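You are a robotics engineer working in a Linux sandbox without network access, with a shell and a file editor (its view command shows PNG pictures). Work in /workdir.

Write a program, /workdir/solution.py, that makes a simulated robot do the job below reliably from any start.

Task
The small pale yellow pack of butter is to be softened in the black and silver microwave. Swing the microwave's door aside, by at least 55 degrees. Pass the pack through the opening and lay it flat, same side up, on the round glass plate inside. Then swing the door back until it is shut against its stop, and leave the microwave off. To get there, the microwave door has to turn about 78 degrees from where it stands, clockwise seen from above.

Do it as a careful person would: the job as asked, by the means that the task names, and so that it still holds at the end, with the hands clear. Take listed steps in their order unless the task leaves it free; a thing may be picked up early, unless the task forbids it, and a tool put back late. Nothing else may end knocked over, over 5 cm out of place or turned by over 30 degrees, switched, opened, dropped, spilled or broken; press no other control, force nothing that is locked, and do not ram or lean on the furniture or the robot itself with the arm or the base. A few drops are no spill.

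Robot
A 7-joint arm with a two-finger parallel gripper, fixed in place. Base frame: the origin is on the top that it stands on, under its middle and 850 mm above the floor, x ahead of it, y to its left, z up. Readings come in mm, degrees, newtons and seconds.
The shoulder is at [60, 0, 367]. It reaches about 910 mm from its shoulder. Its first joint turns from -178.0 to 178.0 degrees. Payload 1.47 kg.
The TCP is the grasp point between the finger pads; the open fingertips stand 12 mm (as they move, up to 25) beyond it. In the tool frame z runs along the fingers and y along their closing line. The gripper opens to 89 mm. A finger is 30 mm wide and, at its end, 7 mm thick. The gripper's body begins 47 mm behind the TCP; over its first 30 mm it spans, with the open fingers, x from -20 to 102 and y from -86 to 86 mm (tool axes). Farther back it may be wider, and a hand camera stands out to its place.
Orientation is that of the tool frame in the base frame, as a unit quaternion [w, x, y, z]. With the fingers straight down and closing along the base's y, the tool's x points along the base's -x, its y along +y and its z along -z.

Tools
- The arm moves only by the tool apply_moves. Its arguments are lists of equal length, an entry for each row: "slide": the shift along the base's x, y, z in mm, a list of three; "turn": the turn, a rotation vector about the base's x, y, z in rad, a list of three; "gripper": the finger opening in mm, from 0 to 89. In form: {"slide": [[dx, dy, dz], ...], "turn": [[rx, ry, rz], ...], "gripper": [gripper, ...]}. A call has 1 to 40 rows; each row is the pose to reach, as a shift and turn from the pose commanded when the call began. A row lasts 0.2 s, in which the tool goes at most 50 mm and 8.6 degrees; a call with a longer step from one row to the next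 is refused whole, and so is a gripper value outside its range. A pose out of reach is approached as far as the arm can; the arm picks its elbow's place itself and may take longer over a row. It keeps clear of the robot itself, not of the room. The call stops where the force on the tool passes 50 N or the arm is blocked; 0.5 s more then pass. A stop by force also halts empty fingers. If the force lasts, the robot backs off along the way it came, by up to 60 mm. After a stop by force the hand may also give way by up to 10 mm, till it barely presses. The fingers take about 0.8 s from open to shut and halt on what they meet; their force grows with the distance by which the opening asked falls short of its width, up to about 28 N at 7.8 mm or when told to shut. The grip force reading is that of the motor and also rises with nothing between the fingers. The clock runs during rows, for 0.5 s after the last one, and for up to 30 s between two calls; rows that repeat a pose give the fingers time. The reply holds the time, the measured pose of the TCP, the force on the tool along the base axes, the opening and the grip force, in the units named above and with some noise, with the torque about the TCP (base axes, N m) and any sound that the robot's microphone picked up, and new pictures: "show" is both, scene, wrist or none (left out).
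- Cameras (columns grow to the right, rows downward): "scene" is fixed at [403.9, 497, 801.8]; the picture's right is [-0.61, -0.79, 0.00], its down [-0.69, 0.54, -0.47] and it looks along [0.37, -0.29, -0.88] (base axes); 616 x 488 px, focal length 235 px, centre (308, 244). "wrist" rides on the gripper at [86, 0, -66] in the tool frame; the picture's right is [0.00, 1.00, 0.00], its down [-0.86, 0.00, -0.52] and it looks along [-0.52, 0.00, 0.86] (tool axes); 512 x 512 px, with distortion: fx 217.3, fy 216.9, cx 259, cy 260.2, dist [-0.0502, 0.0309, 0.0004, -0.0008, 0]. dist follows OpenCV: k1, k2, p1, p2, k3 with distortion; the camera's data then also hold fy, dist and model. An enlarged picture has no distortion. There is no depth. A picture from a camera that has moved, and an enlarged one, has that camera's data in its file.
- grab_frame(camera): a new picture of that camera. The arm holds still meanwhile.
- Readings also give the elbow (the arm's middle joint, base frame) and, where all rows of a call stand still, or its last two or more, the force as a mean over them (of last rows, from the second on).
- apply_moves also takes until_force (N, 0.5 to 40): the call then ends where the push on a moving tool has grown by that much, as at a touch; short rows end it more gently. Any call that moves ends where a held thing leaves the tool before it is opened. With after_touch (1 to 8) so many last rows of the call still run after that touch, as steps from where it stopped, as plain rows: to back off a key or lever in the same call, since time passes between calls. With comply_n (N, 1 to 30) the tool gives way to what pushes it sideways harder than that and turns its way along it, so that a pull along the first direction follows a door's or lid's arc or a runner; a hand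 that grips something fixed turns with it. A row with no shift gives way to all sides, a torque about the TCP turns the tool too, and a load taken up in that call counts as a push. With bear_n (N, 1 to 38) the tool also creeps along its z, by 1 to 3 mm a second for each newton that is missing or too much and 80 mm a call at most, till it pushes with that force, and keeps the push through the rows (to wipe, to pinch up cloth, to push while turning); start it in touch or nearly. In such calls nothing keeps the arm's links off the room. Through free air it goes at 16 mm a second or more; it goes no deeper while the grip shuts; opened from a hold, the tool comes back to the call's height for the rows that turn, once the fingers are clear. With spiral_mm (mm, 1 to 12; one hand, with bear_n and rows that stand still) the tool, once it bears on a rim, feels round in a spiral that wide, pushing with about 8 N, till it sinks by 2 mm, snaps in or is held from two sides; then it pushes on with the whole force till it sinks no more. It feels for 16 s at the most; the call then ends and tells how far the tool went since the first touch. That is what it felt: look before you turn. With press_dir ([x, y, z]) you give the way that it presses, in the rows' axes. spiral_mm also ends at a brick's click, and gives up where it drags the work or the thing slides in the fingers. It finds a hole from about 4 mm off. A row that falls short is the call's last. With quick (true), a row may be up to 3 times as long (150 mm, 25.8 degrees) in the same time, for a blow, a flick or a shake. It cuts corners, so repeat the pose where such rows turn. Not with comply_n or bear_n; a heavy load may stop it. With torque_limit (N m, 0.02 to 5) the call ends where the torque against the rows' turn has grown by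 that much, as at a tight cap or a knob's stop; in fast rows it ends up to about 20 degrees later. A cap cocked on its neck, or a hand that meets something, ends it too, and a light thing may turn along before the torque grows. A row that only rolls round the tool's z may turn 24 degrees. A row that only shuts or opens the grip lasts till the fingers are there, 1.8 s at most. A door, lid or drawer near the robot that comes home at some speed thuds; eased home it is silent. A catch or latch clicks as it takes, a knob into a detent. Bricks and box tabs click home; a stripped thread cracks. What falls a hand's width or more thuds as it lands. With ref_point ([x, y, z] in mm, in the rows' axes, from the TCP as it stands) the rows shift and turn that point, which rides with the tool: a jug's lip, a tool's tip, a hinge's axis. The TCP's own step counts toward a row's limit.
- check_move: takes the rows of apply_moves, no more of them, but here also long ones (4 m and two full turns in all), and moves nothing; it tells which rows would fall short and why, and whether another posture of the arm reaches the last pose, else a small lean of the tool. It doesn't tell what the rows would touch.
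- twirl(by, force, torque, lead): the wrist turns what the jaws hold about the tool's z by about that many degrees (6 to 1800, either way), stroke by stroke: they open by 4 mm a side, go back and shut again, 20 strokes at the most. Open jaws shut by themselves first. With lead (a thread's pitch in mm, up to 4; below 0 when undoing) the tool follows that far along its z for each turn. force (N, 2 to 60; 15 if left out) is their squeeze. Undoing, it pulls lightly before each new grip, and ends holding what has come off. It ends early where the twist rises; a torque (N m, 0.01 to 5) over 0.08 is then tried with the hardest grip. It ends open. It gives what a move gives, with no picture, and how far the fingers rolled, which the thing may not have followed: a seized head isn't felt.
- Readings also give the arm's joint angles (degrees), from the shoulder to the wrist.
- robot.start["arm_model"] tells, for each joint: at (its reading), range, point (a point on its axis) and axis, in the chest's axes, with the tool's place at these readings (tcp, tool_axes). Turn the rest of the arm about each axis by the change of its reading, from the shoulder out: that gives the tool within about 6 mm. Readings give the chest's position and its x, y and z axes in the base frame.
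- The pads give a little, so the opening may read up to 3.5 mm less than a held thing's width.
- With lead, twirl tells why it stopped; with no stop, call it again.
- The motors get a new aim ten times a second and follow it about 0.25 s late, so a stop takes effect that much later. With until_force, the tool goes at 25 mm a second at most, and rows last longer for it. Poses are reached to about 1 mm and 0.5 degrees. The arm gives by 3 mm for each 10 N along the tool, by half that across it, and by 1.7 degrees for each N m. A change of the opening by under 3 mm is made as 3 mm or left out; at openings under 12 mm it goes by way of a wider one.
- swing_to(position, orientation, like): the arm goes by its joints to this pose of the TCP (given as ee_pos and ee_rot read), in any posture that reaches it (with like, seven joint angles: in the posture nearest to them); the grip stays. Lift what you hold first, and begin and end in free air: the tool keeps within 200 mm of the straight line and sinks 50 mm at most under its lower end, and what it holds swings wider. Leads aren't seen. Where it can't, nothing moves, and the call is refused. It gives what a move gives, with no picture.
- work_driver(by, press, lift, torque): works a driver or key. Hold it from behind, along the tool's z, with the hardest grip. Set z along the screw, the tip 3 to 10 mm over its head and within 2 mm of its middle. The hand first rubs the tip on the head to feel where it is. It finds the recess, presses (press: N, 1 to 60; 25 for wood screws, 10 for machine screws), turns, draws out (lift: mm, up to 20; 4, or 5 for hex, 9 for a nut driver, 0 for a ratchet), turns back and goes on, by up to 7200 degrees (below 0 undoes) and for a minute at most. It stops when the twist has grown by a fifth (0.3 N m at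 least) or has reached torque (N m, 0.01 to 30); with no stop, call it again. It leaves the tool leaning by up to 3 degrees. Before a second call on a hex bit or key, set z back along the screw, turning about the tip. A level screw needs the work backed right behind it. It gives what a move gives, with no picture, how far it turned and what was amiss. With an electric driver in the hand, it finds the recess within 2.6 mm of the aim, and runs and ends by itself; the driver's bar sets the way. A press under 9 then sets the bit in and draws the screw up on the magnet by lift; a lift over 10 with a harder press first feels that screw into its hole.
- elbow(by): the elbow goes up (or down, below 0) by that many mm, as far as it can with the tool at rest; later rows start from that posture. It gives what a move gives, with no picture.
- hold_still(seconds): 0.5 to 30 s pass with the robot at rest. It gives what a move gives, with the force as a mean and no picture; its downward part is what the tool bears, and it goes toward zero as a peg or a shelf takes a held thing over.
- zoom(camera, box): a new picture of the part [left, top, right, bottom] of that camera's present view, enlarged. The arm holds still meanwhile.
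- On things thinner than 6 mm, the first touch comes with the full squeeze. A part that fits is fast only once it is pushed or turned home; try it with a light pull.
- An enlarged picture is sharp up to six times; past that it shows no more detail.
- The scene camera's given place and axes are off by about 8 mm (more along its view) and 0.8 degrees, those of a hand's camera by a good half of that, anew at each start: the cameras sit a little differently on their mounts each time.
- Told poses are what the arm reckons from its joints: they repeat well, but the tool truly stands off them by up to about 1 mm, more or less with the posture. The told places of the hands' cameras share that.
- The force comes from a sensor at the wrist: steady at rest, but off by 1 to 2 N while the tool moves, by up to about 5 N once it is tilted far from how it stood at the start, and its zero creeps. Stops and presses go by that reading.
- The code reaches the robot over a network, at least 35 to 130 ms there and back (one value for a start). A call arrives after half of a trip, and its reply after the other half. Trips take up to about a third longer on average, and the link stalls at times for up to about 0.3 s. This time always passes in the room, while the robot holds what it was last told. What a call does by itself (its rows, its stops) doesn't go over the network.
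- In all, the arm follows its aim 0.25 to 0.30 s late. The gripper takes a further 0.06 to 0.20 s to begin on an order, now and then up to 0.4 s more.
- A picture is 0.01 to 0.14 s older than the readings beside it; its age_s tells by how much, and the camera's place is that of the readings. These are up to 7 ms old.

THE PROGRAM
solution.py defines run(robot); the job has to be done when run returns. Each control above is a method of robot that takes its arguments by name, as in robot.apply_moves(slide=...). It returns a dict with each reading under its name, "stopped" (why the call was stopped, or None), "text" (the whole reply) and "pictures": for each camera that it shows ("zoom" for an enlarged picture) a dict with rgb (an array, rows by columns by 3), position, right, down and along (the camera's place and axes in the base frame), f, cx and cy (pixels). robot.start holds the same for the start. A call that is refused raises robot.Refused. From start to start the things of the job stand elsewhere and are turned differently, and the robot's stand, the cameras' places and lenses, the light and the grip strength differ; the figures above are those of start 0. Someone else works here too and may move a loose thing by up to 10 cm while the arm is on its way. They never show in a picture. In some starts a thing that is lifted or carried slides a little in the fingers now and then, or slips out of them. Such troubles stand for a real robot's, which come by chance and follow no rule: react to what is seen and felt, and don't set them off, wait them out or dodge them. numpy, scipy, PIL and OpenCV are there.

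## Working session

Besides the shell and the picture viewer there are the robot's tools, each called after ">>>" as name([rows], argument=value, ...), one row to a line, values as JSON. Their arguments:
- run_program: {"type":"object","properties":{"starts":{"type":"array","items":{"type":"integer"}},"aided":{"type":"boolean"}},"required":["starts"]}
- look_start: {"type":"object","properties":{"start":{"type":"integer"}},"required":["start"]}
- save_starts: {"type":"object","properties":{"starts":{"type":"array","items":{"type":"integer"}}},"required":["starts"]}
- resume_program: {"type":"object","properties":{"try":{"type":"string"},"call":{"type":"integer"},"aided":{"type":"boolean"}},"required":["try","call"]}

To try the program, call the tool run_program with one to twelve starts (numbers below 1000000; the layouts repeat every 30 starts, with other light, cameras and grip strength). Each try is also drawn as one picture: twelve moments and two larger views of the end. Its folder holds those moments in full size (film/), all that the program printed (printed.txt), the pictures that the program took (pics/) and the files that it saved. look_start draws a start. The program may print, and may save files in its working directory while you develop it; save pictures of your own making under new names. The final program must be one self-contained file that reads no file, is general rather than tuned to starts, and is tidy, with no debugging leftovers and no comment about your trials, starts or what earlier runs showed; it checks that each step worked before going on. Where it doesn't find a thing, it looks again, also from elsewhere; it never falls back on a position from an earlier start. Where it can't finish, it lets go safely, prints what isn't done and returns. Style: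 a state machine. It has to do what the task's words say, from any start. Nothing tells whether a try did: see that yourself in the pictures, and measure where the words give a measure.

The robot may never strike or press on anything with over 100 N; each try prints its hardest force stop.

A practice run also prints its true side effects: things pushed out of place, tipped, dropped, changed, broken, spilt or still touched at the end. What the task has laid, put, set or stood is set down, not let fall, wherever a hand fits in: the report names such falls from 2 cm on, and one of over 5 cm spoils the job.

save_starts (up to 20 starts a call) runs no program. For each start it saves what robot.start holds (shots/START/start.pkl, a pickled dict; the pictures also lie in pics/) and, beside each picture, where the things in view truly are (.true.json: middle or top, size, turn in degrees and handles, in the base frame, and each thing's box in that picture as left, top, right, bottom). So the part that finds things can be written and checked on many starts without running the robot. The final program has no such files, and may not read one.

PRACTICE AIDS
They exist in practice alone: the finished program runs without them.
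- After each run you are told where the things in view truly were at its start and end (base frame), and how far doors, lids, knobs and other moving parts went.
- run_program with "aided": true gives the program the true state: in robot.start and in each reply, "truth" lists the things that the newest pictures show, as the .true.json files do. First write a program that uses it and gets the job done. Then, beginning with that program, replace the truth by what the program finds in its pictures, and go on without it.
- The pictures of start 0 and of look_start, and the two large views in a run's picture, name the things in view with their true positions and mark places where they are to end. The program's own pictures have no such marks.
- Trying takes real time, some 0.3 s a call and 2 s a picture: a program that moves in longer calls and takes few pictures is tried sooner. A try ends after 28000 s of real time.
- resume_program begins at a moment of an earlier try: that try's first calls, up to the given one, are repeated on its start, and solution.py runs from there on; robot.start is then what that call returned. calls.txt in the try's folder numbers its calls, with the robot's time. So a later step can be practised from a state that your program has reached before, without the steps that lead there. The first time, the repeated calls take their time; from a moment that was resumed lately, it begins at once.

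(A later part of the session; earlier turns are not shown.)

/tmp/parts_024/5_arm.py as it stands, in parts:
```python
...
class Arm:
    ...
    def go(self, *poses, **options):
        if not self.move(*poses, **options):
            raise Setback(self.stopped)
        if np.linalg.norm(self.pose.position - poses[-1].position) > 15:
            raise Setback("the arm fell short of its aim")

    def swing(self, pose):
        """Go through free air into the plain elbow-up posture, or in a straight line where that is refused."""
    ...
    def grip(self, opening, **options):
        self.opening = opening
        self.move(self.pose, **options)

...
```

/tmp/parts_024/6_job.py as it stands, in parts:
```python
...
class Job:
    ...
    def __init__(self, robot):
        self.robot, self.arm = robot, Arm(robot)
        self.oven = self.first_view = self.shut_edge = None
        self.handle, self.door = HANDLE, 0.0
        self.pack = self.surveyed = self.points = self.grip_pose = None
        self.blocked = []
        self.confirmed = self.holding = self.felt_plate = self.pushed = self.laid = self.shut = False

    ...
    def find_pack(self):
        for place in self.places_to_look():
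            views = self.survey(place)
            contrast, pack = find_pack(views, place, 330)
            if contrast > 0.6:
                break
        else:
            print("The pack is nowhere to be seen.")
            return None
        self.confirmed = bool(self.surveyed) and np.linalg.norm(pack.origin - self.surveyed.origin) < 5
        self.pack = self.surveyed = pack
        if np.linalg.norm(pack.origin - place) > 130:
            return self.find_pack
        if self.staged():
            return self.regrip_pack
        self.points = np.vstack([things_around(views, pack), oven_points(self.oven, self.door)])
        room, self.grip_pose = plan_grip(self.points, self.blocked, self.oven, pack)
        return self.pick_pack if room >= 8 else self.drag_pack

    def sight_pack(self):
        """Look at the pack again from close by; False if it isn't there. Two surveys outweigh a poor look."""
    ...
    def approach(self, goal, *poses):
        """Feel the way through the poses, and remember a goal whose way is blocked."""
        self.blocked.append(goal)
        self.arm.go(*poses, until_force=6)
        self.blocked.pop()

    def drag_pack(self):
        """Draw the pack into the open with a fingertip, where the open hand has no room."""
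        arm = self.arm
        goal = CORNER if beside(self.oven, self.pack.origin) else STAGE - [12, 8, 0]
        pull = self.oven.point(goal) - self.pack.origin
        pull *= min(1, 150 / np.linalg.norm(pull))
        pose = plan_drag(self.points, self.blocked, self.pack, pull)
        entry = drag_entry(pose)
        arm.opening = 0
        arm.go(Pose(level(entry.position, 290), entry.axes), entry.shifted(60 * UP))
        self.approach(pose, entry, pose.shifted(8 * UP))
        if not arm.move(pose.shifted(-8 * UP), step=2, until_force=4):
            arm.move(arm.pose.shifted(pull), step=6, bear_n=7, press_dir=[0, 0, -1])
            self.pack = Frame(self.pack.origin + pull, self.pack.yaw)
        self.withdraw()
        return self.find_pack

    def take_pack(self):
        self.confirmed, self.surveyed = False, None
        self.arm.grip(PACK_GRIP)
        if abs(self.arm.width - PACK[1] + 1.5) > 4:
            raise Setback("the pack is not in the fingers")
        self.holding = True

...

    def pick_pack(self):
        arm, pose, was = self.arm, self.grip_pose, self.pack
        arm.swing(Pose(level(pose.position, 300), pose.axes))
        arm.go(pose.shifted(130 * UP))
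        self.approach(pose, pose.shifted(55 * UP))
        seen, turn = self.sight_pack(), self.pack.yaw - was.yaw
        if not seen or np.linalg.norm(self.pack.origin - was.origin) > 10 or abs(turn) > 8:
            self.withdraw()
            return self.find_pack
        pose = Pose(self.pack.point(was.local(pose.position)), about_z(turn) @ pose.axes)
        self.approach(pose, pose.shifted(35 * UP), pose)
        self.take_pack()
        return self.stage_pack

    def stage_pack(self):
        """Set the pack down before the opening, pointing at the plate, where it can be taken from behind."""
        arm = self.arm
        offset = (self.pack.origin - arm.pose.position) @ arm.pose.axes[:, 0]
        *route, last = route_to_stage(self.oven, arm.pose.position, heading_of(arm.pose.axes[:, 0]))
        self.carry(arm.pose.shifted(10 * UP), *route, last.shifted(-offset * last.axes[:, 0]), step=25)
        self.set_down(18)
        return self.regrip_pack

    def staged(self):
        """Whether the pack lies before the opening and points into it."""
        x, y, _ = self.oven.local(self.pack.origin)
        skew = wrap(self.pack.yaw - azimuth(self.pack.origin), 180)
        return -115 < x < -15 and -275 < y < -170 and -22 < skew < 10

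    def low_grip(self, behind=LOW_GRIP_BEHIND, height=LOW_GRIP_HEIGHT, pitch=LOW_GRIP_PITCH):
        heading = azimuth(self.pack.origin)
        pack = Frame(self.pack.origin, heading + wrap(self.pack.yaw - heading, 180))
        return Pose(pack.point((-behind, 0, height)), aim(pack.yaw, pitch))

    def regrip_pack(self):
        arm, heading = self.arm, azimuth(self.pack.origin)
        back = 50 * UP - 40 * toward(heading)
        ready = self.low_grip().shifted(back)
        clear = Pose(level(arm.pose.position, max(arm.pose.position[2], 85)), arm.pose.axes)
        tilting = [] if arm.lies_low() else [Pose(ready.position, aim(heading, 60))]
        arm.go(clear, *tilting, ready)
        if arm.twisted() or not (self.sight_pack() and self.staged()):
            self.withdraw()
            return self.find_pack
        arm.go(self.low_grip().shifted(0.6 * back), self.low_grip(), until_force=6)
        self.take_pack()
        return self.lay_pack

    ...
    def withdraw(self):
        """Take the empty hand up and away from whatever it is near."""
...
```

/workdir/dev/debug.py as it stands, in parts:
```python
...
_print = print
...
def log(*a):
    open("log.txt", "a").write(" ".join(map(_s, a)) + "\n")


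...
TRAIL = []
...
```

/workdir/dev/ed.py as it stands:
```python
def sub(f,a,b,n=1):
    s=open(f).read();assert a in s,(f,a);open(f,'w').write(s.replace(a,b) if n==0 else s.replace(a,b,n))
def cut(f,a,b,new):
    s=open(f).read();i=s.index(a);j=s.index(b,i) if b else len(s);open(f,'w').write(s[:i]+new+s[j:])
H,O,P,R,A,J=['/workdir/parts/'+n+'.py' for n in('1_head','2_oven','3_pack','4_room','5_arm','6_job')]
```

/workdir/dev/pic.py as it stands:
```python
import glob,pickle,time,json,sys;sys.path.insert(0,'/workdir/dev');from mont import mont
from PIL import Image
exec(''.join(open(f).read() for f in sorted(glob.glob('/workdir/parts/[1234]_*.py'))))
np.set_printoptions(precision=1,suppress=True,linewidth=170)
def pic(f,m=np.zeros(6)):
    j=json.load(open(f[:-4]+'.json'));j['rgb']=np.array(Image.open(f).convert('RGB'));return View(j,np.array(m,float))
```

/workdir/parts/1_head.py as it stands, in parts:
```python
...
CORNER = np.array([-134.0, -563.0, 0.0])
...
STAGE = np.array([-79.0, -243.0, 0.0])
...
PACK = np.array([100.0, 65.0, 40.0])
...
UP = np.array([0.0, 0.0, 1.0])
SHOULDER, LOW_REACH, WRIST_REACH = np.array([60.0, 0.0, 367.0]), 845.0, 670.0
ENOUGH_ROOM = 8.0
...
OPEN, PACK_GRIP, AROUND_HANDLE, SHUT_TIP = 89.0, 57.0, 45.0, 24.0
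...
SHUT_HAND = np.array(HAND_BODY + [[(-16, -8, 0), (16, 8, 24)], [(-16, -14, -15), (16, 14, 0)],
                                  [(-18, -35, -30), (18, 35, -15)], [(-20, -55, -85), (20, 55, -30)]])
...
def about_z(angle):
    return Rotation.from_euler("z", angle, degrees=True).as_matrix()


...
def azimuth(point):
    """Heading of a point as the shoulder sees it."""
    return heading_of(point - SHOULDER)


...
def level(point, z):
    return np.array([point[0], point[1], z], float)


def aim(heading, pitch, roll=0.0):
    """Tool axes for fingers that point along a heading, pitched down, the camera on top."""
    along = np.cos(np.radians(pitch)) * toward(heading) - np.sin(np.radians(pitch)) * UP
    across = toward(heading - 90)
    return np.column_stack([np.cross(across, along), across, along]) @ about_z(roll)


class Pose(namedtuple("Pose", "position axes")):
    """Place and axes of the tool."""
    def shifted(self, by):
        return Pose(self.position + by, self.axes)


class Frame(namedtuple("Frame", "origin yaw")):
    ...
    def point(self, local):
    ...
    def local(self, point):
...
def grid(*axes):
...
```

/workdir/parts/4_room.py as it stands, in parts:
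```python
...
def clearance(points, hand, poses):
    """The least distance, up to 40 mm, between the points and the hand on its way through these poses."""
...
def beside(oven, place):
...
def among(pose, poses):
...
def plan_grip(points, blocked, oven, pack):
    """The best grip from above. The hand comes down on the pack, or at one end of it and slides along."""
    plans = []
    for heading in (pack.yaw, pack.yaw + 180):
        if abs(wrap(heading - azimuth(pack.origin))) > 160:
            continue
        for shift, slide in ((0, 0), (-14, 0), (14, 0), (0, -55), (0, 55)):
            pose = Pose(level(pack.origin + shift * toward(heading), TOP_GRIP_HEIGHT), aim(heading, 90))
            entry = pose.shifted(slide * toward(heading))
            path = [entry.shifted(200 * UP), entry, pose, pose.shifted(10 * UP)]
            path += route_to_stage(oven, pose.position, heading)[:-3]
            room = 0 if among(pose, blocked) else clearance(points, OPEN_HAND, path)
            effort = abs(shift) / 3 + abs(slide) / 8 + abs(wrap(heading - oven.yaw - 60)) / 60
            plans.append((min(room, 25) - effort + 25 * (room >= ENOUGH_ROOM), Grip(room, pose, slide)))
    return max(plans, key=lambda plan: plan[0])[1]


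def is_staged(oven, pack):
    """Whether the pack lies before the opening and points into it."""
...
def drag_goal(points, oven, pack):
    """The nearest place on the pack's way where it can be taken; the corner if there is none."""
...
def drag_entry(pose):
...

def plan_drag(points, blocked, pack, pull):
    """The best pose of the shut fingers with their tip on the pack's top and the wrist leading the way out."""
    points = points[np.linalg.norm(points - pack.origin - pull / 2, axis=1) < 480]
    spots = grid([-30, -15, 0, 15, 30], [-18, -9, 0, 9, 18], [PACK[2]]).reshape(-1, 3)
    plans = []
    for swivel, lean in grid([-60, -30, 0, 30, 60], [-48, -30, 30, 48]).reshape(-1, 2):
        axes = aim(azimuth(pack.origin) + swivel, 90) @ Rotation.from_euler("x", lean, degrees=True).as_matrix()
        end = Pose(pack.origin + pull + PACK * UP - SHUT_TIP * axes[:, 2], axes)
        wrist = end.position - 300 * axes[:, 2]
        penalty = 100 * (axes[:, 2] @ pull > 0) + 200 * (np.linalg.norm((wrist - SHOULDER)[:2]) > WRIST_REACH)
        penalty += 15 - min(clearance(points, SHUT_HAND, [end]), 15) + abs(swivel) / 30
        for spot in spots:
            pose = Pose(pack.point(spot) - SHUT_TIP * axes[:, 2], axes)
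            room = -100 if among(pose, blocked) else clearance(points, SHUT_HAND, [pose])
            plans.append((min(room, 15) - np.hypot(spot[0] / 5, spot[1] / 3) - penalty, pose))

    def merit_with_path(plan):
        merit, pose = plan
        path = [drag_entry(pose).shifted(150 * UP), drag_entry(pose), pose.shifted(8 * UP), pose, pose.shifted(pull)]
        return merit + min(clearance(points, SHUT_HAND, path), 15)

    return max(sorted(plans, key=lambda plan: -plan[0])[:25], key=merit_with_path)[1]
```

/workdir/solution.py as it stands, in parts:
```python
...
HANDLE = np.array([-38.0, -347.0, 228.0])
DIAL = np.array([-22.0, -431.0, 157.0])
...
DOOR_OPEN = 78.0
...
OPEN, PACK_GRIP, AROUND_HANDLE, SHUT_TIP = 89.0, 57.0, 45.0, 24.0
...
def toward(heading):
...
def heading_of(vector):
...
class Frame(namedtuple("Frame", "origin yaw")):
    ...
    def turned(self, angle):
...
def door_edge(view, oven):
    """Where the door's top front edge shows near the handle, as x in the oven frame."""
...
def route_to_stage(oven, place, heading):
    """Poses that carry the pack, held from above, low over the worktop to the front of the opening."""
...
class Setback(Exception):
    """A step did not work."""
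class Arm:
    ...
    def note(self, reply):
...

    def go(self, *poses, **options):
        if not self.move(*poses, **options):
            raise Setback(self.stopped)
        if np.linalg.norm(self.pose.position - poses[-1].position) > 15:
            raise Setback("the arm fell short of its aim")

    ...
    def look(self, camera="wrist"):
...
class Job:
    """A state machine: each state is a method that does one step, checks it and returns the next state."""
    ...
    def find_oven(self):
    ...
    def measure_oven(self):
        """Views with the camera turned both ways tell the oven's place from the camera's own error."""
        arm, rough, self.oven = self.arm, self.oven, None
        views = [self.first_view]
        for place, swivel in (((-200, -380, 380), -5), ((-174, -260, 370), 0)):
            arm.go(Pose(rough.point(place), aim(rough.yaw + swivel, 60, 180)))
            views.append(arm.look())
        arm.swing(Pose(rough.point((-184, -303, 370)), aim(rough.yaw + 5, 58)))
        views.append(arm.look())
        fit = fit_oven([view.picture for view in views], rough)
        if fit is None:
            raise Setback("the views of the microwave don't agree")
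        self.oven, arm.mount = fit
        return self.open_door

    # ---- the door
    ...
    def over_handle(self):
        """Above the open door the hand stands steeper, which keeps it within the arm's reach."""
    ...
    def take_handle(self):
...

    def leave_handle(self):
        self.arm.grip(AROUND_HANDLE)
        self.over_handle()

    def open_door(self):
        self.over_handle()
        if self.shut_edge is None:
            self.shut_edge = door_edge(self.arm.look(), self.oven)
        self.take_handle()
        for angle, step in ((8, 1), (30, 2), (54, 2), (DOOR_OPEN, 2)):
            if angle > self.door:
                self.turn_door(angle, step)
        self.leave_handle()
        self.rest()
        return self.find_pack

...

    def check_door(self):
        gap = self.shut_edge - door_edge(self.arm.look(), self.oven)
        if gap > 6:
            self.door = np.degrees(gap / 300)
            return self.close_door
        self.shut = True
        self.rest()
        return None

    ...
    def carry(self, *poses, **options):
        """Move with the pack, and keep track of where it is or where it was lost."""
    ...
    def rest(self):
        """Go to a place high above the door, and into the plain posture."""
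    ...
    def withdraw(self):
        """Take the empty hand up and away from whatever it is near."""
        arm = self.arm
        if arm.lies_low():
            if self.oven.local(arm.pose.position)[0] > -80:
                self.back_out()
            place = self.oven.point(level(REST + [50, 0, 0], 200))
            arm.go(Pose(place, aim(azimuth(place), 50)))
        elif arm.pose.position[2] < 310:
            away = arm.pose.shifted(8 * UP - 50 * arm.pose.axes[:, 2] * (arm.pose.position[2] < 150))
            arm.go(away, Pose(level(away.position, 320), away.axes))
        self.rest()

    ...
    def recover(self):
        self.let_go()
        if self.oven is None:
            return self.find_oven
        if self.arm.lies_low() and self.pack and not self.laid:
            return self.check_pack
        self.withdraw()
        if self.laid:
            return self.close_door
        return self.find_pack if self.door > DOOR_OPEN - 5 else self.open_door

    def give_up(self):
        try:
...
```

```bash
cd /workdir && cat > /tmp/e.py <<'EOF'
exec(open('/workdir/dev/ed.py').read())
cut(R,'def plan_drag',None,'''def plan_drag(points, blocked, pack, pull):
    """The best pose of the shut fingers with their tip on the pack's top and the wrist leading the way out."""
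    points = points[np.linalg.norm(points - pack.origin - pull / 2, axis=1) < 480]

    def tip_on(spot, axes):
        return Pose(pack.point(level(spot, PACK[2])) - SHUT_TIP * axes[:, 2], axes)

    def room_on_way(pose):
        entry = drag_entry(pose)
        path = [entry.shifted(150 * UP), entry, pose.shifted(8 * UP), pose, pose.shifted(pull),
                entry.shifted(pull), entry.shifted(pull + 150 * UP)]
        return min(clearance(points, SHUT_HAND, path), 15)

    plans = []
    for swivel, lean in grid([-60, -30, 0, 30, 60], [-48, -30, 30, 48]).reshape(-1, 2):
        axes = aim(azimuth(pack.origin) + swivel, 90) @ Rotation.from_euler("x", lean, degrees=True).as_matrix()
        middle = tip_on((0, 0), axes)
        wrist = middle.position + pull - 300 * axes[:, 2]
        awkward = 100 * (axes[:, 2] @ pull > 0) + 200 * (np.linalg.norm((wrist - SHOULDER)[:2]) > WRIST_REACH)
        promise = room_on_way(middle)
        for spot in grid([-30, -15, 0, 15, 30], [-18, -9, 0, 9, 18]).reshape(-1, 2):
            pose = tip_on(spot, axes)
            room = -100 if among(pose, blocked) else clearance(points, SHUT_HAND, [pose])
            merit = min(room, 15) - np.hypot(spot[0] / 5, spot[1] / 3) - abs(swivel) / 30 - awkward
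            plans.append((merit + promise / 2, merit, pose))
    shortlist = sorted(plans, key=lambda plan: -plan[0])[:40]
    return max(shortlist, key=lambda plan: plan[1] + 2 * room_on_way(plan[2]))[2]
''')
EOF
python3 /tmp/e.py; (python3 dev/t_front.py b 90,60,30,0 > /tmp/a.txt &  python3 dev/t_front.py de 90,30,0 > /tmp/b.txt; wait); cat /tmp/a.txt; grep -E "oven|!" /tmp/b.txt
```

```text
oven b
 yaw 90 x -115 P Ps Ps Ps P P P P P P
 yaw 90 x -104 P Ps Ps Ps P P P P P P
 yaw 90 x -80 D(-24,27) D(-24,-23) D(-24,-13) D(-24,27) D(-24,27) P P P P P
 yaw 90 x -50 D(-54,-3) D(-54,7) D(-54,-13) D(-54,-3) D(-54,-3) D(-54,-13) D(-54,7) D(-41,9) D(-41,-31) D(-41,-71)
 yaw 60 x -115 P P P P P P P P P P
 yaw 60 x -104 P P P Ps Ps P P P P P
 yaw 60 x -80 P D(-24,-23) D(-24,-13) D(-24,27) D(-24,27) D(-24,-13) P P P P
 yaw 60 x -50 - - - - - - D(-54,7) D(-41,9) D(-41,-31) D(-41,-71)
 yaw 30 x -115 D(11,-33) D(11,37) P P P P P P P P
 yaw 30 x -104 D(0,-33) D(0,37) P P P P P S S S
 yaw 30 x -80 D(-24,-33) D(-24,37) D(-24,17) D(-24,27) P P P S S S
 yaw 30 x -50 - - - - - - D(-54,7) S S S
 yaw 0 x -115 D(11,87) D(11,67) D(11,47) D(11,27) P P P P P P
 yaw 0 x -104 D(0,87) D(0,67) D(0,47) D(0,27) P P P P P P
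 yaw 0 x -80 D(-24,87) D(-24,67) D(-24,47) D(-24,27) P P P P P P
 yaw 0 x -50 - - - - - - P P P P
oven d
oven e
```

```bash
cd /workdir && cat > /tmp/e.py <<'EOF'
exec(open('/workdir/dev/ed.py').read())
sub(R,'heading)[:-3]','heading)[:-2]')
# job
sub(J,'self.points = self.grip_pose = None','self.points = self.grip = None')
sub(J,'''        if self.staged():
            return self.regrip_pack
        self.points''','''        if is_staged(self.oven, pack):
            return self.regrip_pack
        self.points''')
sub(J,'''        room, self.grip_pose = plan_grip(self.points, self.blocked, self.oven, pack)
        return self.pick_pack if room >= 8 else self.drag_pack''','''        self.grip = plan_grip(self.points, self.blocked, self.oven, pack)
        return self.pick_pack if self.grip.room >= ENOUGH_ROOM else self.drag_pack''')
sub(J,'''        goal = CORNER if beside(self.oven, self.pack.origin) else STAGE - [12, 8, 0]
        pull = self.oven.point(goal) - self.pack.origin
''','''        pull = drag_goal(self.points, self.oven, self.pack) - self.pack.origin
''')
cut(J,'    def pick_pack','    def stage_pack','''    def pick_pack(self):
        arm, (_, pose, slide), was = self.arm, self.grip, self.pack
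        entry = pose.shifted(slide * pose.axes[:, 0])
        arm.swing(Pose(level(entry.position, 300), entry.axes))
        arm.go(entry.shifted(130 * UP))
        self.approach(pose, entry.shifted(55 * UP))
        seen, turn = self.sight_pack(), self.pack.yaw - was.yaw
        if not seen or np.linalg.norm(self.pack.origin - was.origin) > 10 or abs(turn) > 8:
            self.withdraw()
            return self.find_pack
        pose = Pose(self.pack.point(was.local(pose.position)), about_z(turn) @ pose.axes)
        entry = pose.shifted(slide * pose.axes[:, 0])
        self.approach(pose, entry.shifted(35 * UP), entry, pose)
        self.take_pack()
        return self.stage_pack

''')
cut(J,'    def staged','    def low_grip','')
sub(J,'self.sight_pack() and self.staged()','self.sight_pack() and is_staged(self.oven, self.pack)')
sub(J,'if self.staged():','if is_staged(self.oven, self.pack):')
EOF
python3 /tmp/e.py; grep -n "staged" parts/6_job.py; (python3 dev/t_front.py b 90,60,30,0,135 > /tmp/a.txt &  python3 dev/t_front.py de 90,30,0 > /tmp/b.txt; wait); cat /tmp/a.txt; grep -E "oven|!" /tmp/b.txt
```

```text
175:        if is_staged(self.oven, pack):
276:        if arm.twisted() or not (self.sight_pack() and is_staged(self.oven, self.pack)):
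310:            if is_staged(self.oven, self.pack):
oven b
 yaw 90 x -115 P Ps Ps Ps P P P P P P
 yaw 90 x -104 P Ps Ps Ps P P P P P P
 yaw 90 x -80 D(-24,27) D(-24,-23) D(-24,-13) D(-24,27) D(-24,27) P P P P P
 yaw 90 x -50 D(-54,-3) D(-54,7) D(-54,-13) D(-54,-3) D(-54,-3) D(-54,-13) D(-54,7) D(-41,9) D(-41,-31) D(-41,-71)
 yaw 60 x -115 P P P P P P P P P P
 yaw 60 x -104 P P P Ps Ps P P P P P
 yaw 60 x -80 D(-24,27) D(-24,-23) D(-24,-13) D(-24,27) D(-24,27) D(-24,-13) P P P P
 yaw 60 x -50 - - - - - - D(-54,7) D(-41,9) D(-41,-31) D(-41,-71)
 yaw 30 x -115 D(11,-33) D(11,37) P P P P P P P P
 yaw 30 x -104 D(0,-33) D(0,37) P P P P P S S S
 yaw 30 x -80 D(-24,-33) D(-24,37) D(-24,17) D(-24,27) P P P S S S
 yaw 30 x -50 - - - - - - D(-54,7) S S S
 yaw 0 x -115 D(11,87) D(11,67) D(11,47) D(11,27) P P P P P P
 yaw 0 x -104 D(0,87) D(0,67) D(0,47) D(0,27) P P P P P P
 yaw 0 x -80 D(-24,87) D(-24,67) D(-24,47) D(-24,27) P P P P P P
 yaw 0 x -50 - - - - - - P P P P
 yaw 135 x -115 P P P P P P P P P P
 yaw 135 x -104 P P P P P P P P P P
 yaw 135 x -80 D(-24,27) D(-24,-23) D(-24,-13) P P P P P P P
 yaw 135 x -50 - - - - - - P P P P
oven d
oven e
```

```bash
cd /workdir && cat > /tmp/e.py <<'EOF'
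exec(open('/workdir/dev/ed.py').read())
sub(A,'''    def go(self, *poses, **options):
''','''    def go(self, *poses, slack=15.0, **options):
''')
sub(A,'poses[-1].position) > 15:','poses[-1].position) > slack:')
sub(J,'''            away = arm.pose.shifted(8 * UP - 50 * arm.pose.axes[:, 2] * (arm.pose.position[2] < 150))
            arm.go(away, Pose(level(away.position, 320), away.axes))
''','''            by_dial = np.linalg.norm((self.oven.local(arm.pose.position) - DIAL)[:2]) < 110
            aside = arm.pose.shifted(8 * UP - 12 * toward(self.oven.yaw) * by_dial)
            away = aside.shifted(-50 * aside.axes[:, 2] * (aside.position[2] < 160))
            arm.go(aside, away, Pose(level(away.position, 320), away.axes), slack=np.inf)
''')
sub(J,'''        self.oven, arm.mount = fit
''','''        self.oven, arm.mount = fit
        self.handle, self.door = HANDLE, 0.0
''')
sub(J,'if self.shut_edge is None:','if self.door == 0:')
sub(J,'''        self.leave_handle()
        return self.check_door
''','''        self.arm.grip(AROUND_HANDLE)
        return self.check_door
''')
sub(J,'''        self.leave_handle()
        self.rest()
''','''        self.arm.grip(AROUND_HANDLE)
        self.over_handle()
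        self.rest()
''')
cut(J,'    def leave_handle','    def open_door','')
cut(J,'    def check_door','        self.shut = True','''    def check_door(self):
        """See from above the handle how far the door stands open."""
        self.over_handle()
        gap = self.shut_edge - door_edge(self.arm.look(), self.oven.turned(-self.door))
        self.door += np.degrees(gap / 300)
        if self.door > 1.2:
            return self.close_door
''')
sub(J,'''        if self.laid:
            return self.close_door
        return self.find_pack if self.door > DOOR_OPEN - 5 else self.open_door''','''        if self.laid:
            return self.check_door
        if self.door < 0.5:
            return self.find_oven
        return self.find_pack if self.door > DOOR_OPEN - 5 else self.open_door''')
EOF
python3 /tmp/e.py; cat > dev/lane.py <<'EOF'


SPOTS = [(-104, -440, 90), (-104, -405, 90), (-86, -335, 90), (-72, -262, 90)]
Job.VISITS = 30
_stage = Job.stage_pack


def stage_pack(self):
    if not SPOTS:
        return _stage(self)
    x, y, h = SPOTS.pop(0)
    arm = self.arm
    route = route_to_stage(self.oven, arm.pose.position, heading_of(arm.pose.axes[:, 0]))[:-3]
    axes = route[-1].axes if route else arm.pose.axes
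    log("FORCED", x, y)
    TRAIL.append("<%d>" % y)
    self.carry(arm.pose.shifted(10 * UP), *route, Pose(self.oven.point((-104, y, 38)), axes),
               Pose(self.oven.point((x, y, 38)), axes), step=25)
    arm.grip(OPEN)
    self.holding = False
    raise Setback("forced")


Job.stage_pack = stage_pack
EOF
cat parts/*.py dev/debug.py dev/lane.py > solution.py; python3 -c "import solution"; rm -f log.txt
```

```text
(no output)
```

>>> run_program(starts=[130,128,118,119])

```text
start 130: the program ran to its end; ended at 356 s after 179 calls; force stops 0; side effects: none; picture: runs/025_start130/film.png
truly, at the start (base frame, mm): microwave door middle [718.0, 406.0, 151.0], turned to 0.0 degrees (shut 0.0, open 100.0); butter pack middle [571.0, -5.0, 20.0], turned 42.0 degrees; microwave plate top [898.0, 398.0, 52.0], turned -90.0 degrees
truly, at the end (base frame, mm): microwave door middle [718.0, 406.0, 151.0], turned to 0.0 degrees (shut 0.0, open 100.0); butter pack middle [844.0, 381.0, 72.0], turned 20.0 degrees; microwave time dial middle [693.0, 162.0, 157.0], turned to -0.0 degrees (shut 0.0, open 330.0); microwave stop button middle [702.0, 184.0, 49.0], slid to -0.0 (shut 0.0, open 2.0); microwave start button middle [702.0, 140.0, 49.0], slid to -0.0 (shut 0.0, open 2.0)
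truly, parts that move: microwave door turns from 0 (shut) to 100 (open) degrees: 0 at the start, 0 to 77.8 on the way, 0 at the end; microwave time dial turns from 0 (shut) to 330 (open) degrees: -0 at the start, -0 to -0 on the way, -0 at the end; microwave stop button slides from 0 (shut) to 2 (open) mm: -0 at the start, -0 to -0 on the way, -0 at the end; microwave start button slides from 0 (shut) to 2 (open) mm: -0 at the start, -0 to -0 on the way, -0 at the end; microwave turntable turns from 0 (shut) to 90 (open) degrees: 0 at the start, -0.2 to 0 on the way, -0.2 at the end; odds unit top drawer slides from 0 (shut) to 410 (open) mm: 0 at the start, 0 to 0 on the way, 0 at the end; rice cooker heat dial turns from 210 (shut) to 0 (open) degrees: 210 at the start, 210 to 210 on the way, 210 at the end; sandwich press plate turns from 0 (shut) to 100 (open) degrees: -0 at the start, -0 to -0 on the way, -0 at the end
stage_pack: forced
stage_pack: forced
stage_pack: forced
stage_pack: forced
find pick <-440> recover find drag find pick <-405> recover find drag find pick <-335> recover find pick <-262> recover find pick stage regrip lay check [-54.4 -19.3  -0. ]

start 128: the program ran to its end; ended at 317 s after 167 calls; force stops 0; side effects: none; picture: runs/025_start128/film.png
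truly, at the start (base frame, mm): microwave door middle [795.0, -221.0, 151.0], turned to 0.0 degrees (shut 0.0, open 100.0); butter pack middle [344.0, -362.0, 20.0], turned 37.0 degrees
truly, at the end (base frame, mm): microwave door middle [795.0, -221.0, 151.0], turned to 0.0 degrees (shut 0.0, open 100.0); microwave time dial middle [604.0, -376.0, 157.0], turned to -0.0 degrees (shut 0.0, open 330.0); microwave stop button middle [626.0, -367.0, 49.0], slid to -0.0 (shut 0.0, open 2.0); microwave start button middle [595.0, -398.0, 49.0], slid to -0.0 (shut 0.0, open 2.0)
truly, parts that move: microwave door turns from 0 (shut) to 100 (open) degrees: 0 at the start, 0 to 77.7 on the way, 0 at the end; microwave time dial turns from 0 (shut) to 330 (open) degrees: -0 at the start, -0 to -0 on the way, -0 at the end; microwave stop button slides from 0 (shut) to 2 (open) mm: -0 at the start, -0 to -0 on the way, -0 at the end; microwave start button slides from 0 (shut) to 2 (open) mm: -0 at the start, -0 to -0 on the way, -0 at the end; microwave turntable turns from 0 (shut) to 90 (open) degrees: 0 at the start, 0 to 0.1 on the way, 0.1 at the end; sandwich press plate turns from 0 (shut) to 100 (open) degrees: -0 at the start, -0 to -0 on the way, -0 at the end; sandwich press switch turns from -7 (shut) to 7 (open) degrees: -7 at the start, -7 to -7 on the way, -7 at the end; rice cooker heat dial turns from 210 (shut) to 0 (open) degrees: 210 at the start, 210 to 210 on the way, 210 at the end
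stage_pack: forced
stage_pack: forced
stage_pack: forced
stage_pack: forced
find pick <-440> recover find drag find pick <-405> recover find pick <-335> recover find pick <-262> recover find pick stage regrip lay check [-45.1 -13.4   0. ]

start 118: the program ran to its end; ended at 680 s after 363 calls; force stops 0; side effects: none; picture: runs/025_start118/film.png
truly, at the start (base frame, mm): microwave door middle [760.0, -185.0, 151.0], turned to 0.0 degrees (shut 0.0, open 100.0); butter pack middle [326.0, -357.0, 20.0], turned -148.0 degrees
truly, at the end (base frame, mm): microwave door middle [753.0, -180.0, 151.0], turned to 2.6 degrees (shut 0.0, open 100.0); microwave time dial middle [569.0, -340.0, 157.0], turned to -0.0 degrees (shut 0.0, open 330.0); microwave stop button middle [591.0, -331.0, 49.0], slid to -0.0 (shut 0.0, open 2.0); microwave start button middle [559.0, -362.0, 49.0], slid to -0.0 (shut 0.0, open 2.0)
truly, parts that move: microwave door turns from 0 (shut) to 100 (open) degrees: 0 at the start, 0 to 77.8 on the way, 2.6 at the end; microwave time dial turns from 0 (shut) to 330 (open) degrees: -0 at the start, -0 to -0 on the way, -0 at the end; microwave stop button slides from 0 (shut) to 2 (open) mm: -0 at the start, -0 to -0 on the way, -0 at the end; microwave start button slides from 0 (shut) to 2 (open) mm: -0 at the start, -0 to -0 on the way, -0 at the end; microwave turntable turns from 0 (shut) to 90 (open) degrees: 0 at the start, 0 to 0 on the way, -0 at the end; rice cooker heat dial turns from 210 (shut) to 0 (open) degrees: 210 at the start, 210 to 210 on the way, 210 at the end; sandwich press plate turns from 0 (shut) to 100 (open) degrees: -0 at the start, -0 to -0 on the way, -0 at the end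; sandwich press switch turns from -7 (shut) to 7 (open) degrees: -7 at the start, -7 to -7 on the way, -7 at the end
stage_pack: forced
stage_pack: forced
stage_pack: forced
stage_pack: forced
check_door: the arm fell short of its aim
check_door: the arm fell short of its aim
check_door: the arm fell short of its aim
check_door: the arm fell short of its aim
check_door: the arm fell short of its aim
check_door: the arm fell short of its aim
check_door: the arm fell short of its aim
check_door: the arm fell short of its aim
check_door: the arm fell short of its aim
check_door: the arm fell short of its aim
check_door: the arm fell short of its aim
check_door: the arm fell short of its aim
check_door: the arm fell short of its aim
check_door: the arm fell short of its aim
Not done: the door is not shut.
find pick <-440> recover find drag find drag find pick <-405> recover find drag find pick <-335> recover find pick <-262> recover find pick stage regrip lay check close_door check_door recover check_door close_door check_door recover check_door close_door check_door recover check_door close_door check_door recover check_door close_door check_door recover check_door close_door check_door recover check_door close_door check_door recover check_door close_door check_door recover check_door close_door check_door recover check_door close_door check_door close_door check_door recover check_door close_door check_door recover check_door close_door check_door recover check_door close_door check_door recover check_door close_door check_door recover check_door close_door [-11.2   3.5   0. ]

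start 119: the program ran to its end; ended at 334 s after 179 calls; force stops 0; side effects: none; picture: runs/025_start119/film.png
truly, at the start (base frame, mm): microwave door middle [668.0, 406.0, 151.0], turned to 0.0 degrees (shut 0.0, open 100.0); butter pack middle [504.0, 82.0, 20.0], turned 32.0 degrees; microwave plate top [848.0, 398.0, 52.0], turned -90.0 degrees; microwave time dial middle [643.0, 162.0, 157.0], turned to -0.0 degrees (shut 0.0, open 330.0); microwave stop button middle [652.0, 184.0, 49.0], slid to -0.0 (shut 0.0, open 2.0); microwave start button middle [652.0, 140.0, 49.0], slid to -0.0 (shut 0.0, open 2.0)
truly, at the end (base frame, mm): microwave door middle [668.0, 406.0, 151.0], turned to 0.0 degrees (shut 0.0, open 100.0); butter pack middle [834.0, 400.0, 72.0], turned 21.0 degrees; microwave time dial middle [643.0, 162.0, 157.0], turned to -0.0 degrees (shut 0.0, open 330.0); microwave stop button middle [652.0, 184.0, 49.0], slid to -0.0 (shut 0.0, open 2.0); microwave start button middle [652.0, 140.0, 49.0], slid to -0.0 (shut 0.0, open 2.0)
truly, parts that move: microwave door turns from 0 (shut) to 100 (open) degrees: 0 at the start, 0 to 77.8 on the way, 0 at the end; microwave time dial turns from 0 (shut) to 330 (open) degrees: -0 at the start, -0 to -0 on the way, -0 at the end; microwave stop button slides from 0 (shut) to 2 (open) mm: -0 at the start, -0 to -0 on the way, -0 at the end; microwave start button slides from 0 (shut) to 2 (open) mm: -0 at the start, -0 to -0 on the way, -0 at the end; microwave turntable turns from 0 (shut) to 90 (open) degrees: 0 at the start, 0 to 0.1 on the way, 0.1 at the end; odds unit top drawer slides from 0 (shut) to 410 (open) mm: 0 at the start, 0 to 0 on the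 way, 0 at the end; rice cooker heat dial turns from 210 (shut) to 0 (open) degrees: 210 at the start, 210 to 210 on the way, 210 at the end; sandwich press plate turns from 0 (shut) to 100 (open) degrees: -0 at the start, -0 to -0 on the way, -0 at the end
stage_pack: forced
stage_pack: forced
stage_pack: forced
stage_pack: forced
find pick <-440> recover find drag find pick <-405> recover find drag find pick <-335> recover find pick <-262> recover find pick stage regrip lay check [-15.  -0.   0.]
```

```bash
cd /workdir; sed -n '/== close_door/,$p' runs/025_start118/log.txt | head -50 | cut -c1-130; echo; sed -n '/== open_door/,/== find_pack/p' runs/025_start118/log.txt | cut -c1-130 | head -8; for s in 130 128 118 119; do echo $s $(grep -E "^(room|FORCED|found 4)" runs/025_start$s/log.txt | sed 's/found 4 z0//' | tr '\n' ';'); done
```

```text
== close_door
    362.1 [610.4 178.  319.7] F [ 0.3 -0.3 -0.2] g 45.30 0.10 [ 11  27  12  82 -10  78 147]  
    366.4 [611.9 177.2 228.5] F [ 0.5  0.2 -0.1] g 45.30 0.00 [ 15  41  11  74 -18  83 152]  
    367.9 [611.6 177.8 228.4] F [-1.2  1.3 -0.2] g 12.00 27.90 [ 15  41  11  74 -18  83 152]  
    370.9 [544.7  48.5 228.3] F [-2.9  1.   1. ] g 12.00 27.90 [  4  16  10 114 -24  61 126]  
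door 53.79 [ -38.9 -346.   228. ]
    374.1 [536.2 -94.7 228.2] F [-2.  -0.7  1.5] g 12.00 28.40 [ -8   7   3 128 -30  42  92]  
door 30.01 [ -38.9 -346.3  228. ]
    377.2 [ 580.7 -220.6  228.1] F [-3.1 -1.9  2.5] g 12.00 27.70 [-21  16   0 120 -22  29  50]  
door 7.92 [ -39.  -346.9  228. ]
    381.3 [ 602.9 -253.6  228.2] F [-24.9  14.6  12.8] g 12.00 27.80 [-28  21   4 112 -16  31  33]  
door 1.39 [ -38.9 -347.4  228. ]
    383.9 [ 599.8 -249.2  227.8] F [ 0.1 -0.6 -0.2] g 44.70 0.00 [-28  21   4 113 -15  32  32]  
== check_door
    385.2 [ 612.6 -266.8  319. ] F [-0.4 -1.1 -1.5] g 44.70 0.20 [-27  14   3 108 -15  38  32]  
check_door: the arm fell short of its aim
== recover
    386.1 [ 613.1 -265.8  319.3] F [ 0.  -0.7  0. ] g 44.70 0.00 [-27  14   3 107 -15  38  33]  
    387.9 [514.1 -91.2 379.7] F [ 0.   0.2 -0.6] g 44.70 0.10 [-22 -11  10 122   2  58  -2]  
    389.0 [515.2 -91.8 379.9] F [ 0.4 -0.4 -0.4] g 44.70 0.10 [-11 -10   0 122   0  58   0]  
== check_door
    390.7 [ 603.1 -254.7  320.8] F [ 0.6 -0.4  0.5] g 44.70 0.10 [-17  13  -6 108  -9  41  29]  
edge -4.50
== close_door
    391.6 [ 597.4 -248.4  319.2] F [ 0.2 -0.6 -0.2] g 44.70 0.00 [-16  12  -7 110 -10  41  32]  
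    395.9 [ 598.7 -249.   226.9] F [ 0.2 -0.7  0.1] g 44.70 0.00 [-16  20  -8 115 -13  28  35]  
    397.8 [ 599.2 -248.5  228.2] F [ 2.1  0.5 -0.2] g 12.00 27.80 [-16  20  -8 115 -12  28  35]  
    399.6 [ 603.4 -254.   228.1] F [-19.9  16.8   9.8] g 12.00 27.90 [-19  21  -6 113  -9  30  28]  
door 1.31 [ -38.8 -346.8  228. ]
    402.4 [ 600.4 -249.8  228. ] F [ 0.1 -0.6 -0.2] g 44.70 0.00 [-19  21  -5 113  -9  30  28]  
== check_door
    404.4 [ 611.9 -267.3  319.4] F [ 0.1 -0.7 -0.1] g 44.70 0.10 [-17  15  -7 107 -10  38  29]  
check_door: the arm fell short of its aim
== recover
    406.1 [ 611.9 -267.2  319.4] F [ 0.  -0.7 -0.2] g 44.70 0.00 [-17  15  -7 107 -10  38  29]  
    408.1 [514.8 -90.9 380.2] F [ 0.2 -0.7  0.1] g 44.70 0.00 [-11 -10   0 122   0  58   0]  
    408.9 [515.4 -91.4 379.9] F [ 0.2 -0.8  0. ] g 44.70 0.10 [-11 -10   0 122   0  58   0]  
== check_door
    411.4 [ 602.8 -254.   319.8] F [-0.1 -0.6 -0.2] g 44.70 0.00 [-17  13  -7 108  -9  41  28]  
edge -5.00
== close_door
    413.2 [ 599.4 -249.6  319.4] F [ 0.3 -0.8 -0.1] g 44.70 0.10 [-16  12  -7 109 -10  41  31]  
    417.5 [ 598.5 -248.6  228.7] F [ 0.  -0.7 -0.1] g 44.70 0.00 [-15  20  -8 115 -13  27  35]  
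    418.9 [ 598.8 -248.1  228.9] F [ 0.2 -0.6 -0.3] g 12.00 27.70 [-15  20  -8 115 -13  27  35]  
    420.8 [ 602.8 -253.4  228.9] F [-20.4  14.8  10.3] g 12.00 28.50 [-18  21  -6 113  -9  30  28]  
door 1.36 [ -39.3 -347.   228. ]
    423.4 [ 600.  -249.3  229. ] F [ 0.1 -0.7 -0.3] g 44.70 0.10 [-18  20  -6 113  -9  30  28]  
== check_door
    425.5 [ 611.8 -266.2  318.5] F [ 0.2 -0.6 -0.2] g 44.70 0.20 [-17  15  -7 107 -10  38  30]  
check_door: the arm fell short of its aim

== open_door
    13.3 [ 609.1 -260.8  320.6] F [ 0.2  0.  -0.3] g 44.40 0.00 [-30  14   7 106 -13  41  30]  
edge 1.00
    17.8 [ 608.3 -261.   228.2] F [-0.1 -0.4  0.1] g 44.40 0.00 [-28  22   4 112 -18  28  34]  
    19.2 [ 608.5 -260.7  228.3] F [0.9 0.1 0. ] g 12.00 28.30 [-28  22   4 112 -18  28  34]  
    22.5 [ 581.1 -221.2  228.1] F [1.7 0.5 1.7] g 12.00 28.00 [-22  16   0 120 -23  29  50]  
door 7.90 [ -38.4 -346.5  228. ]
    25.5 [536.2 -95.2 228.1] F [4.2 0.5 2. ] g 12.00 27.70 [ -7   7   2 129 -30  41  92]  
130 0.96 (569 -5 42);room 14.00;FORCED -104 -440; 0.94 (598 151 90);room 0.00;room 0.00;room 0.00;room 15.04; 0.92 (601 203 89);room 13.26;FORCED -104 -405; 0.94 (597 174 90);room 0.00;room 15.08; 0.92 (599 205 90);room 15.35;FORCED -86 -335; 0.89 (615 244 91);room 16.64;FORCED -72 -262; 0.84 (632 297 92);room 12.25;
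128 0.98 (343 -361 37);room 14.00;FORCED -104 -440; 0.95 (531 -311 46);room 7.97;room 8.46;room 5.69;room 15.54; 0.94 (566 -282 45);room 10.60;FORCED -104 -405; 0.95 (545 -298 46);room 13.67;FORCED -86 -335; 0.92 (618 -249 46);room 24.74;FORCED -72 -262; 0.87 (662 -226 47);room 15.74;
118 0.94 (325 -356 32);room 11.34;FORCED -104 -440; 0.92 (494 -280 45);room 0.00;room 0.00;room 0.00;room 15.02; 0.90 (533 -247 45);room 0.00;room 20.77; 0.90 (555 -224 45);room 10.24;FORCED -104 -405; 0.91 (520 -254 45);room 0.00;room 0.00;room 21.52; 0.90 (556 -221 46);room 20.53;FORCED -86 -335; 0.88 (572 -228 47);room 17.08;FORCED -72 -262; 0.85 (634 -186 48);room 14.25;
119 0.88 (504 82 32);room 14.00;FORCED -104 -440; 0.92 (548 151 90);room 0.00;room 0.00;room 0.00;room 17.71; 0.91 (551 202 90);room 10.13;FORCED -104 -405; 0.92 (548 182 91);room 0.00;room 14.69; 0.90 (534 267 93);room 40.00;FORCED -86 -335; 0.88 (566 256 93);room 29.34;FORCED -72 -262; 0.83 (581 315 93);room 13.60;
```

```bash
cd /workdir && ls runs/025_start118/pics | grep wrist.png | tail -34 | head -8 | tr '\n' ' '; grep -n "grab_frame" runs/025_start118/calls.txt | sed -n '48,60p' | tr '\n' ' '; echo; sed -n '/== close_door/,$p' runs/023_start118/log.txt | cut -c1-130; grep -c click runs/025_start118/log.txt; grep -n click runs/025_start118/log.txt runs/023_start118/log.txt| cut -c1-170; sed -n '/== open_door/,/== find_pack/p' runs/025_start118/log.txt | cut -c1-130 | sed -n 7,14p
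```

```text
126_wrist.png 138_wrist.png 140_wrist.png 142_wrist.png 145_wrist.png 150_wrist.png 161_wrist.png 163_wrist.png 208:208 411.5 s grab_frame 219:219 432.0 s grab_frame 230:230 450.1 s grab_frame 241:241 469.1 s grab_frame 252:252 487.8 s grab_frame 263:263 509.0 s grab_frame 274:274 528.9 s grab_frame 285:285 546.9 s grab_frame 292:292 559.8 s grab_frame 303:303 579.4 s grab_frame 314:314 597.8 s grab_frame 325:325 615.8 s grab_frame 336:336 633.5 s grab_frame 
== close_door
    111.7 [609.9 177.  319.7] F [0.3 0.  0.1] g 45.30 0.10 [ 11  26  12  82 -10  78 147]  
    116.0 [610.5 176.  228.6] F [ 0.6  0.  -0.1] g 45.30 0.00 [ 15  40  11  75 -18  83 152]  
    117.4 [610.1 176.5 228.5] F [-1.2  1.7 -0.1] g 12.00 27.60 [ 15  40  11  75 -18  83 152]  
    120.5 [544.7  48.9 228.3] F [ 0.7  0.4 -0.1] g 12.00 27.50 [  4  16  10 114 -24  61 126]  
door 53.94 [ -39.  -344.5  228. ]
    123.7 [535.9 -95.  228.1] F [-3.9 -0.6  1.7] g 12.00 28.30 [ -8   7   3 129 -30  41  92]  
door 29.98 [ -39.1 -345.8  228. ]
    126.6 [ 580.9 -221.   228.2] F [-3.8 -2.2  2.9] g 12.00 27.90 [-21  16   0 120 -22  29  50]  
door 7.81 [ -39.1 -346.4  228. ]
    130.6 [ 608.1 -260.5  227.7] F [-4.9  0.3  2.6] g 12.00 28.20 [-28  22   4 112 -16  28  33] click 
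door -0.07 [ -39.1 -346.6  228. ]
    132.9 [ 608.1 -260.3  227.6] F [-0.4 -0.2  0. ] g 44.70 0.10 [-28  22   3 112 -16  28  33]  
    134.2 [ 610.  -261.3  319.3] F [-0.5 -0.3  0. ] g 44.70 0.00 [-28  15   5 106 -12  41  29]  
== check_door
edge 1.00
    136.9 [514.6 -92.6 379.7] F [-0.3 -0.3  0.1] g 44.70 0.10 [-23 -11  11 122   2  58  -2]  
    138.1 [514.7 -92.8 379.9] F [-0.2 -0.3  0.1] g 44.70 0.00 [-15 -10   3 122   1  58  -1]  
0
runs/023_start118/log.txt:76:    130.6 [ 608.1 -260.5  227.7] F [-4.9  0.3  2.6] g 12.00 28.20 [-28  22   4 112 -16  28  33] click 
door 7.90 [ -38.4 -346.5  228. ]
    25.5 [536.2 -95.2 228.1] F [4.2 0.5 2. ] g 12.00 27.70 [ -7   7   2 129 -30  41  92]  
door 30.03 [ -38.3 -345.8  228. ]
    28.6 [544.4  46.6 228.2] F [ 5.2 -1.7  1.4] g 12.00 28.00 [  6  16   8 114 -24  60 126]  
door 53.57 [ -38.3 -345.   228. ]
    31.8 [611.  177.6 228.1] F [ 1.6 -1.5  2.6] g 12.00 28.30 [ 18  41   7  74 -16  83 151]  
door 77.96 [ -38.4 -345.5  228. ]
    33.1 [611.1 179.8 227.1] F [ 0.7  0.3 -0.2] g 44.70 0.10 [ 18  41   7  74 -16  82 151]  
```

View /workdir/runs/025_start118/film.png

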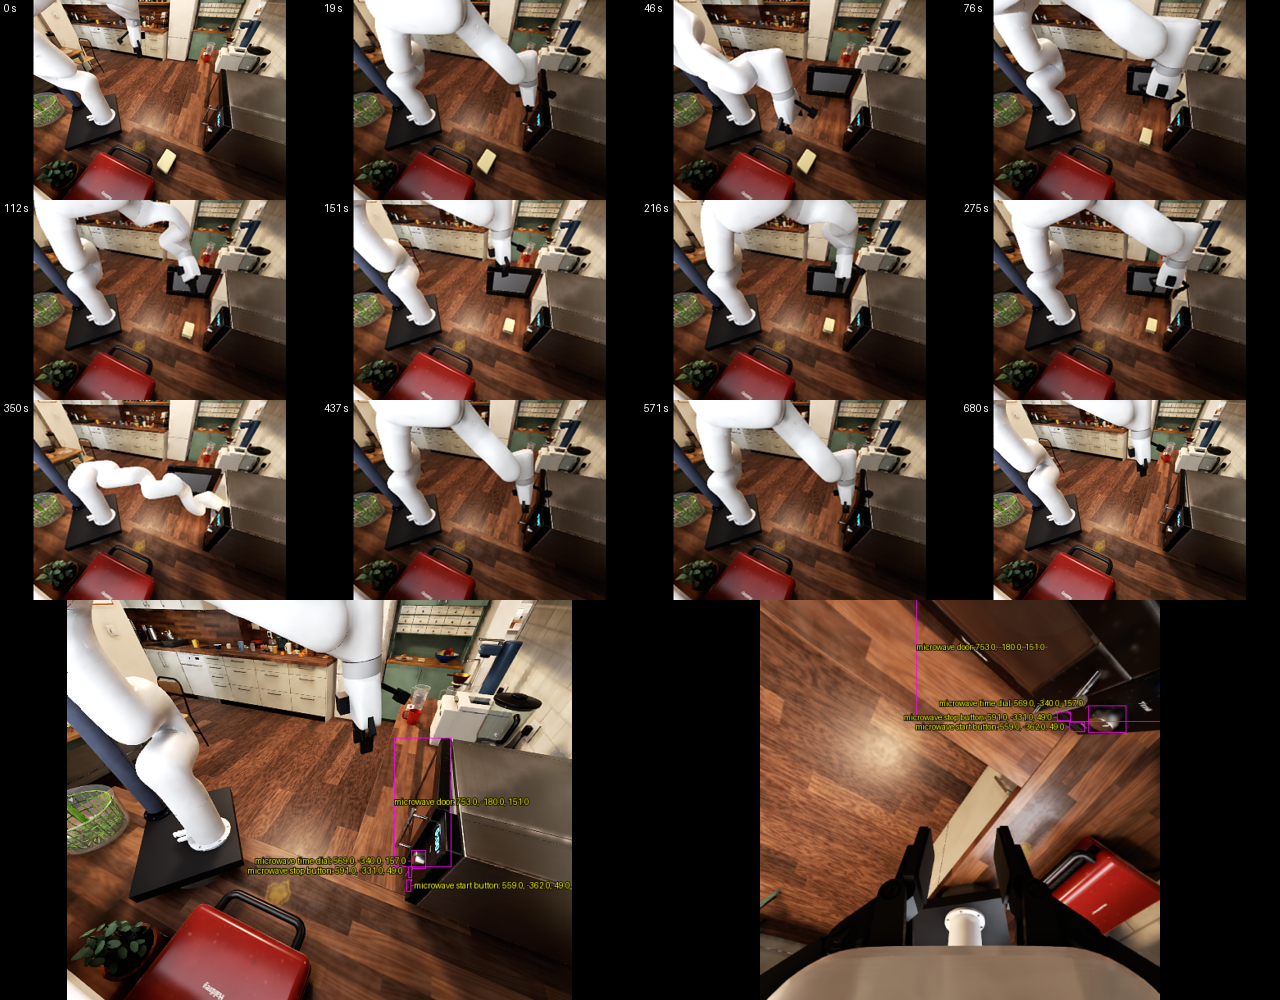

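```bash
cd /workdir && cat > dev/catch.py <<'EOF'


def run(robot):
    job = Job(robot)
    job.find_oven(); job.measure_oven(); job.over_handle(); job.take_handle()
    arm, oven = job.arm, job.oven
    x0 = oven.local(arm.pose.position)[0]
    n = toward(oven.yaw)
    def step(d):
        r = robot.apply_moves(slide=[(d * n).tolist()], turn=[[0, 0, 0]], gripper=[0])
        arm.note(r)
        return oven.local(arm.pose.position)[0] - x0, arm.force @ n, arm.force[2], r.get("heard", ""), r.get("stopped")
    out = [step(-2.5) for _ in range(12)]
    back = []
    for k in range(20):
        back.append(step(2.5))
        if k >= 11 and any(b[3] for b in back) or back[-1][4]:
            break
    _print("open ", " ".join("%.0f:%.0f%s" % (o[0], o[1], o[3] and "*" + o[3]) for o in out))
    _print("close", " ".join("%.0f:%.0f%s%s" % (o[0], o[1], o[3] and "*" + o[3], "STOP" if o[4] else "") for o in back), "grip", arm.width)
    step(-2)
    arm.grip(45)
    job.over_handle()
EOF
cat parts/*.py dev/debug.py dev/catch.py > solution.py
```

```text
(no output)
```

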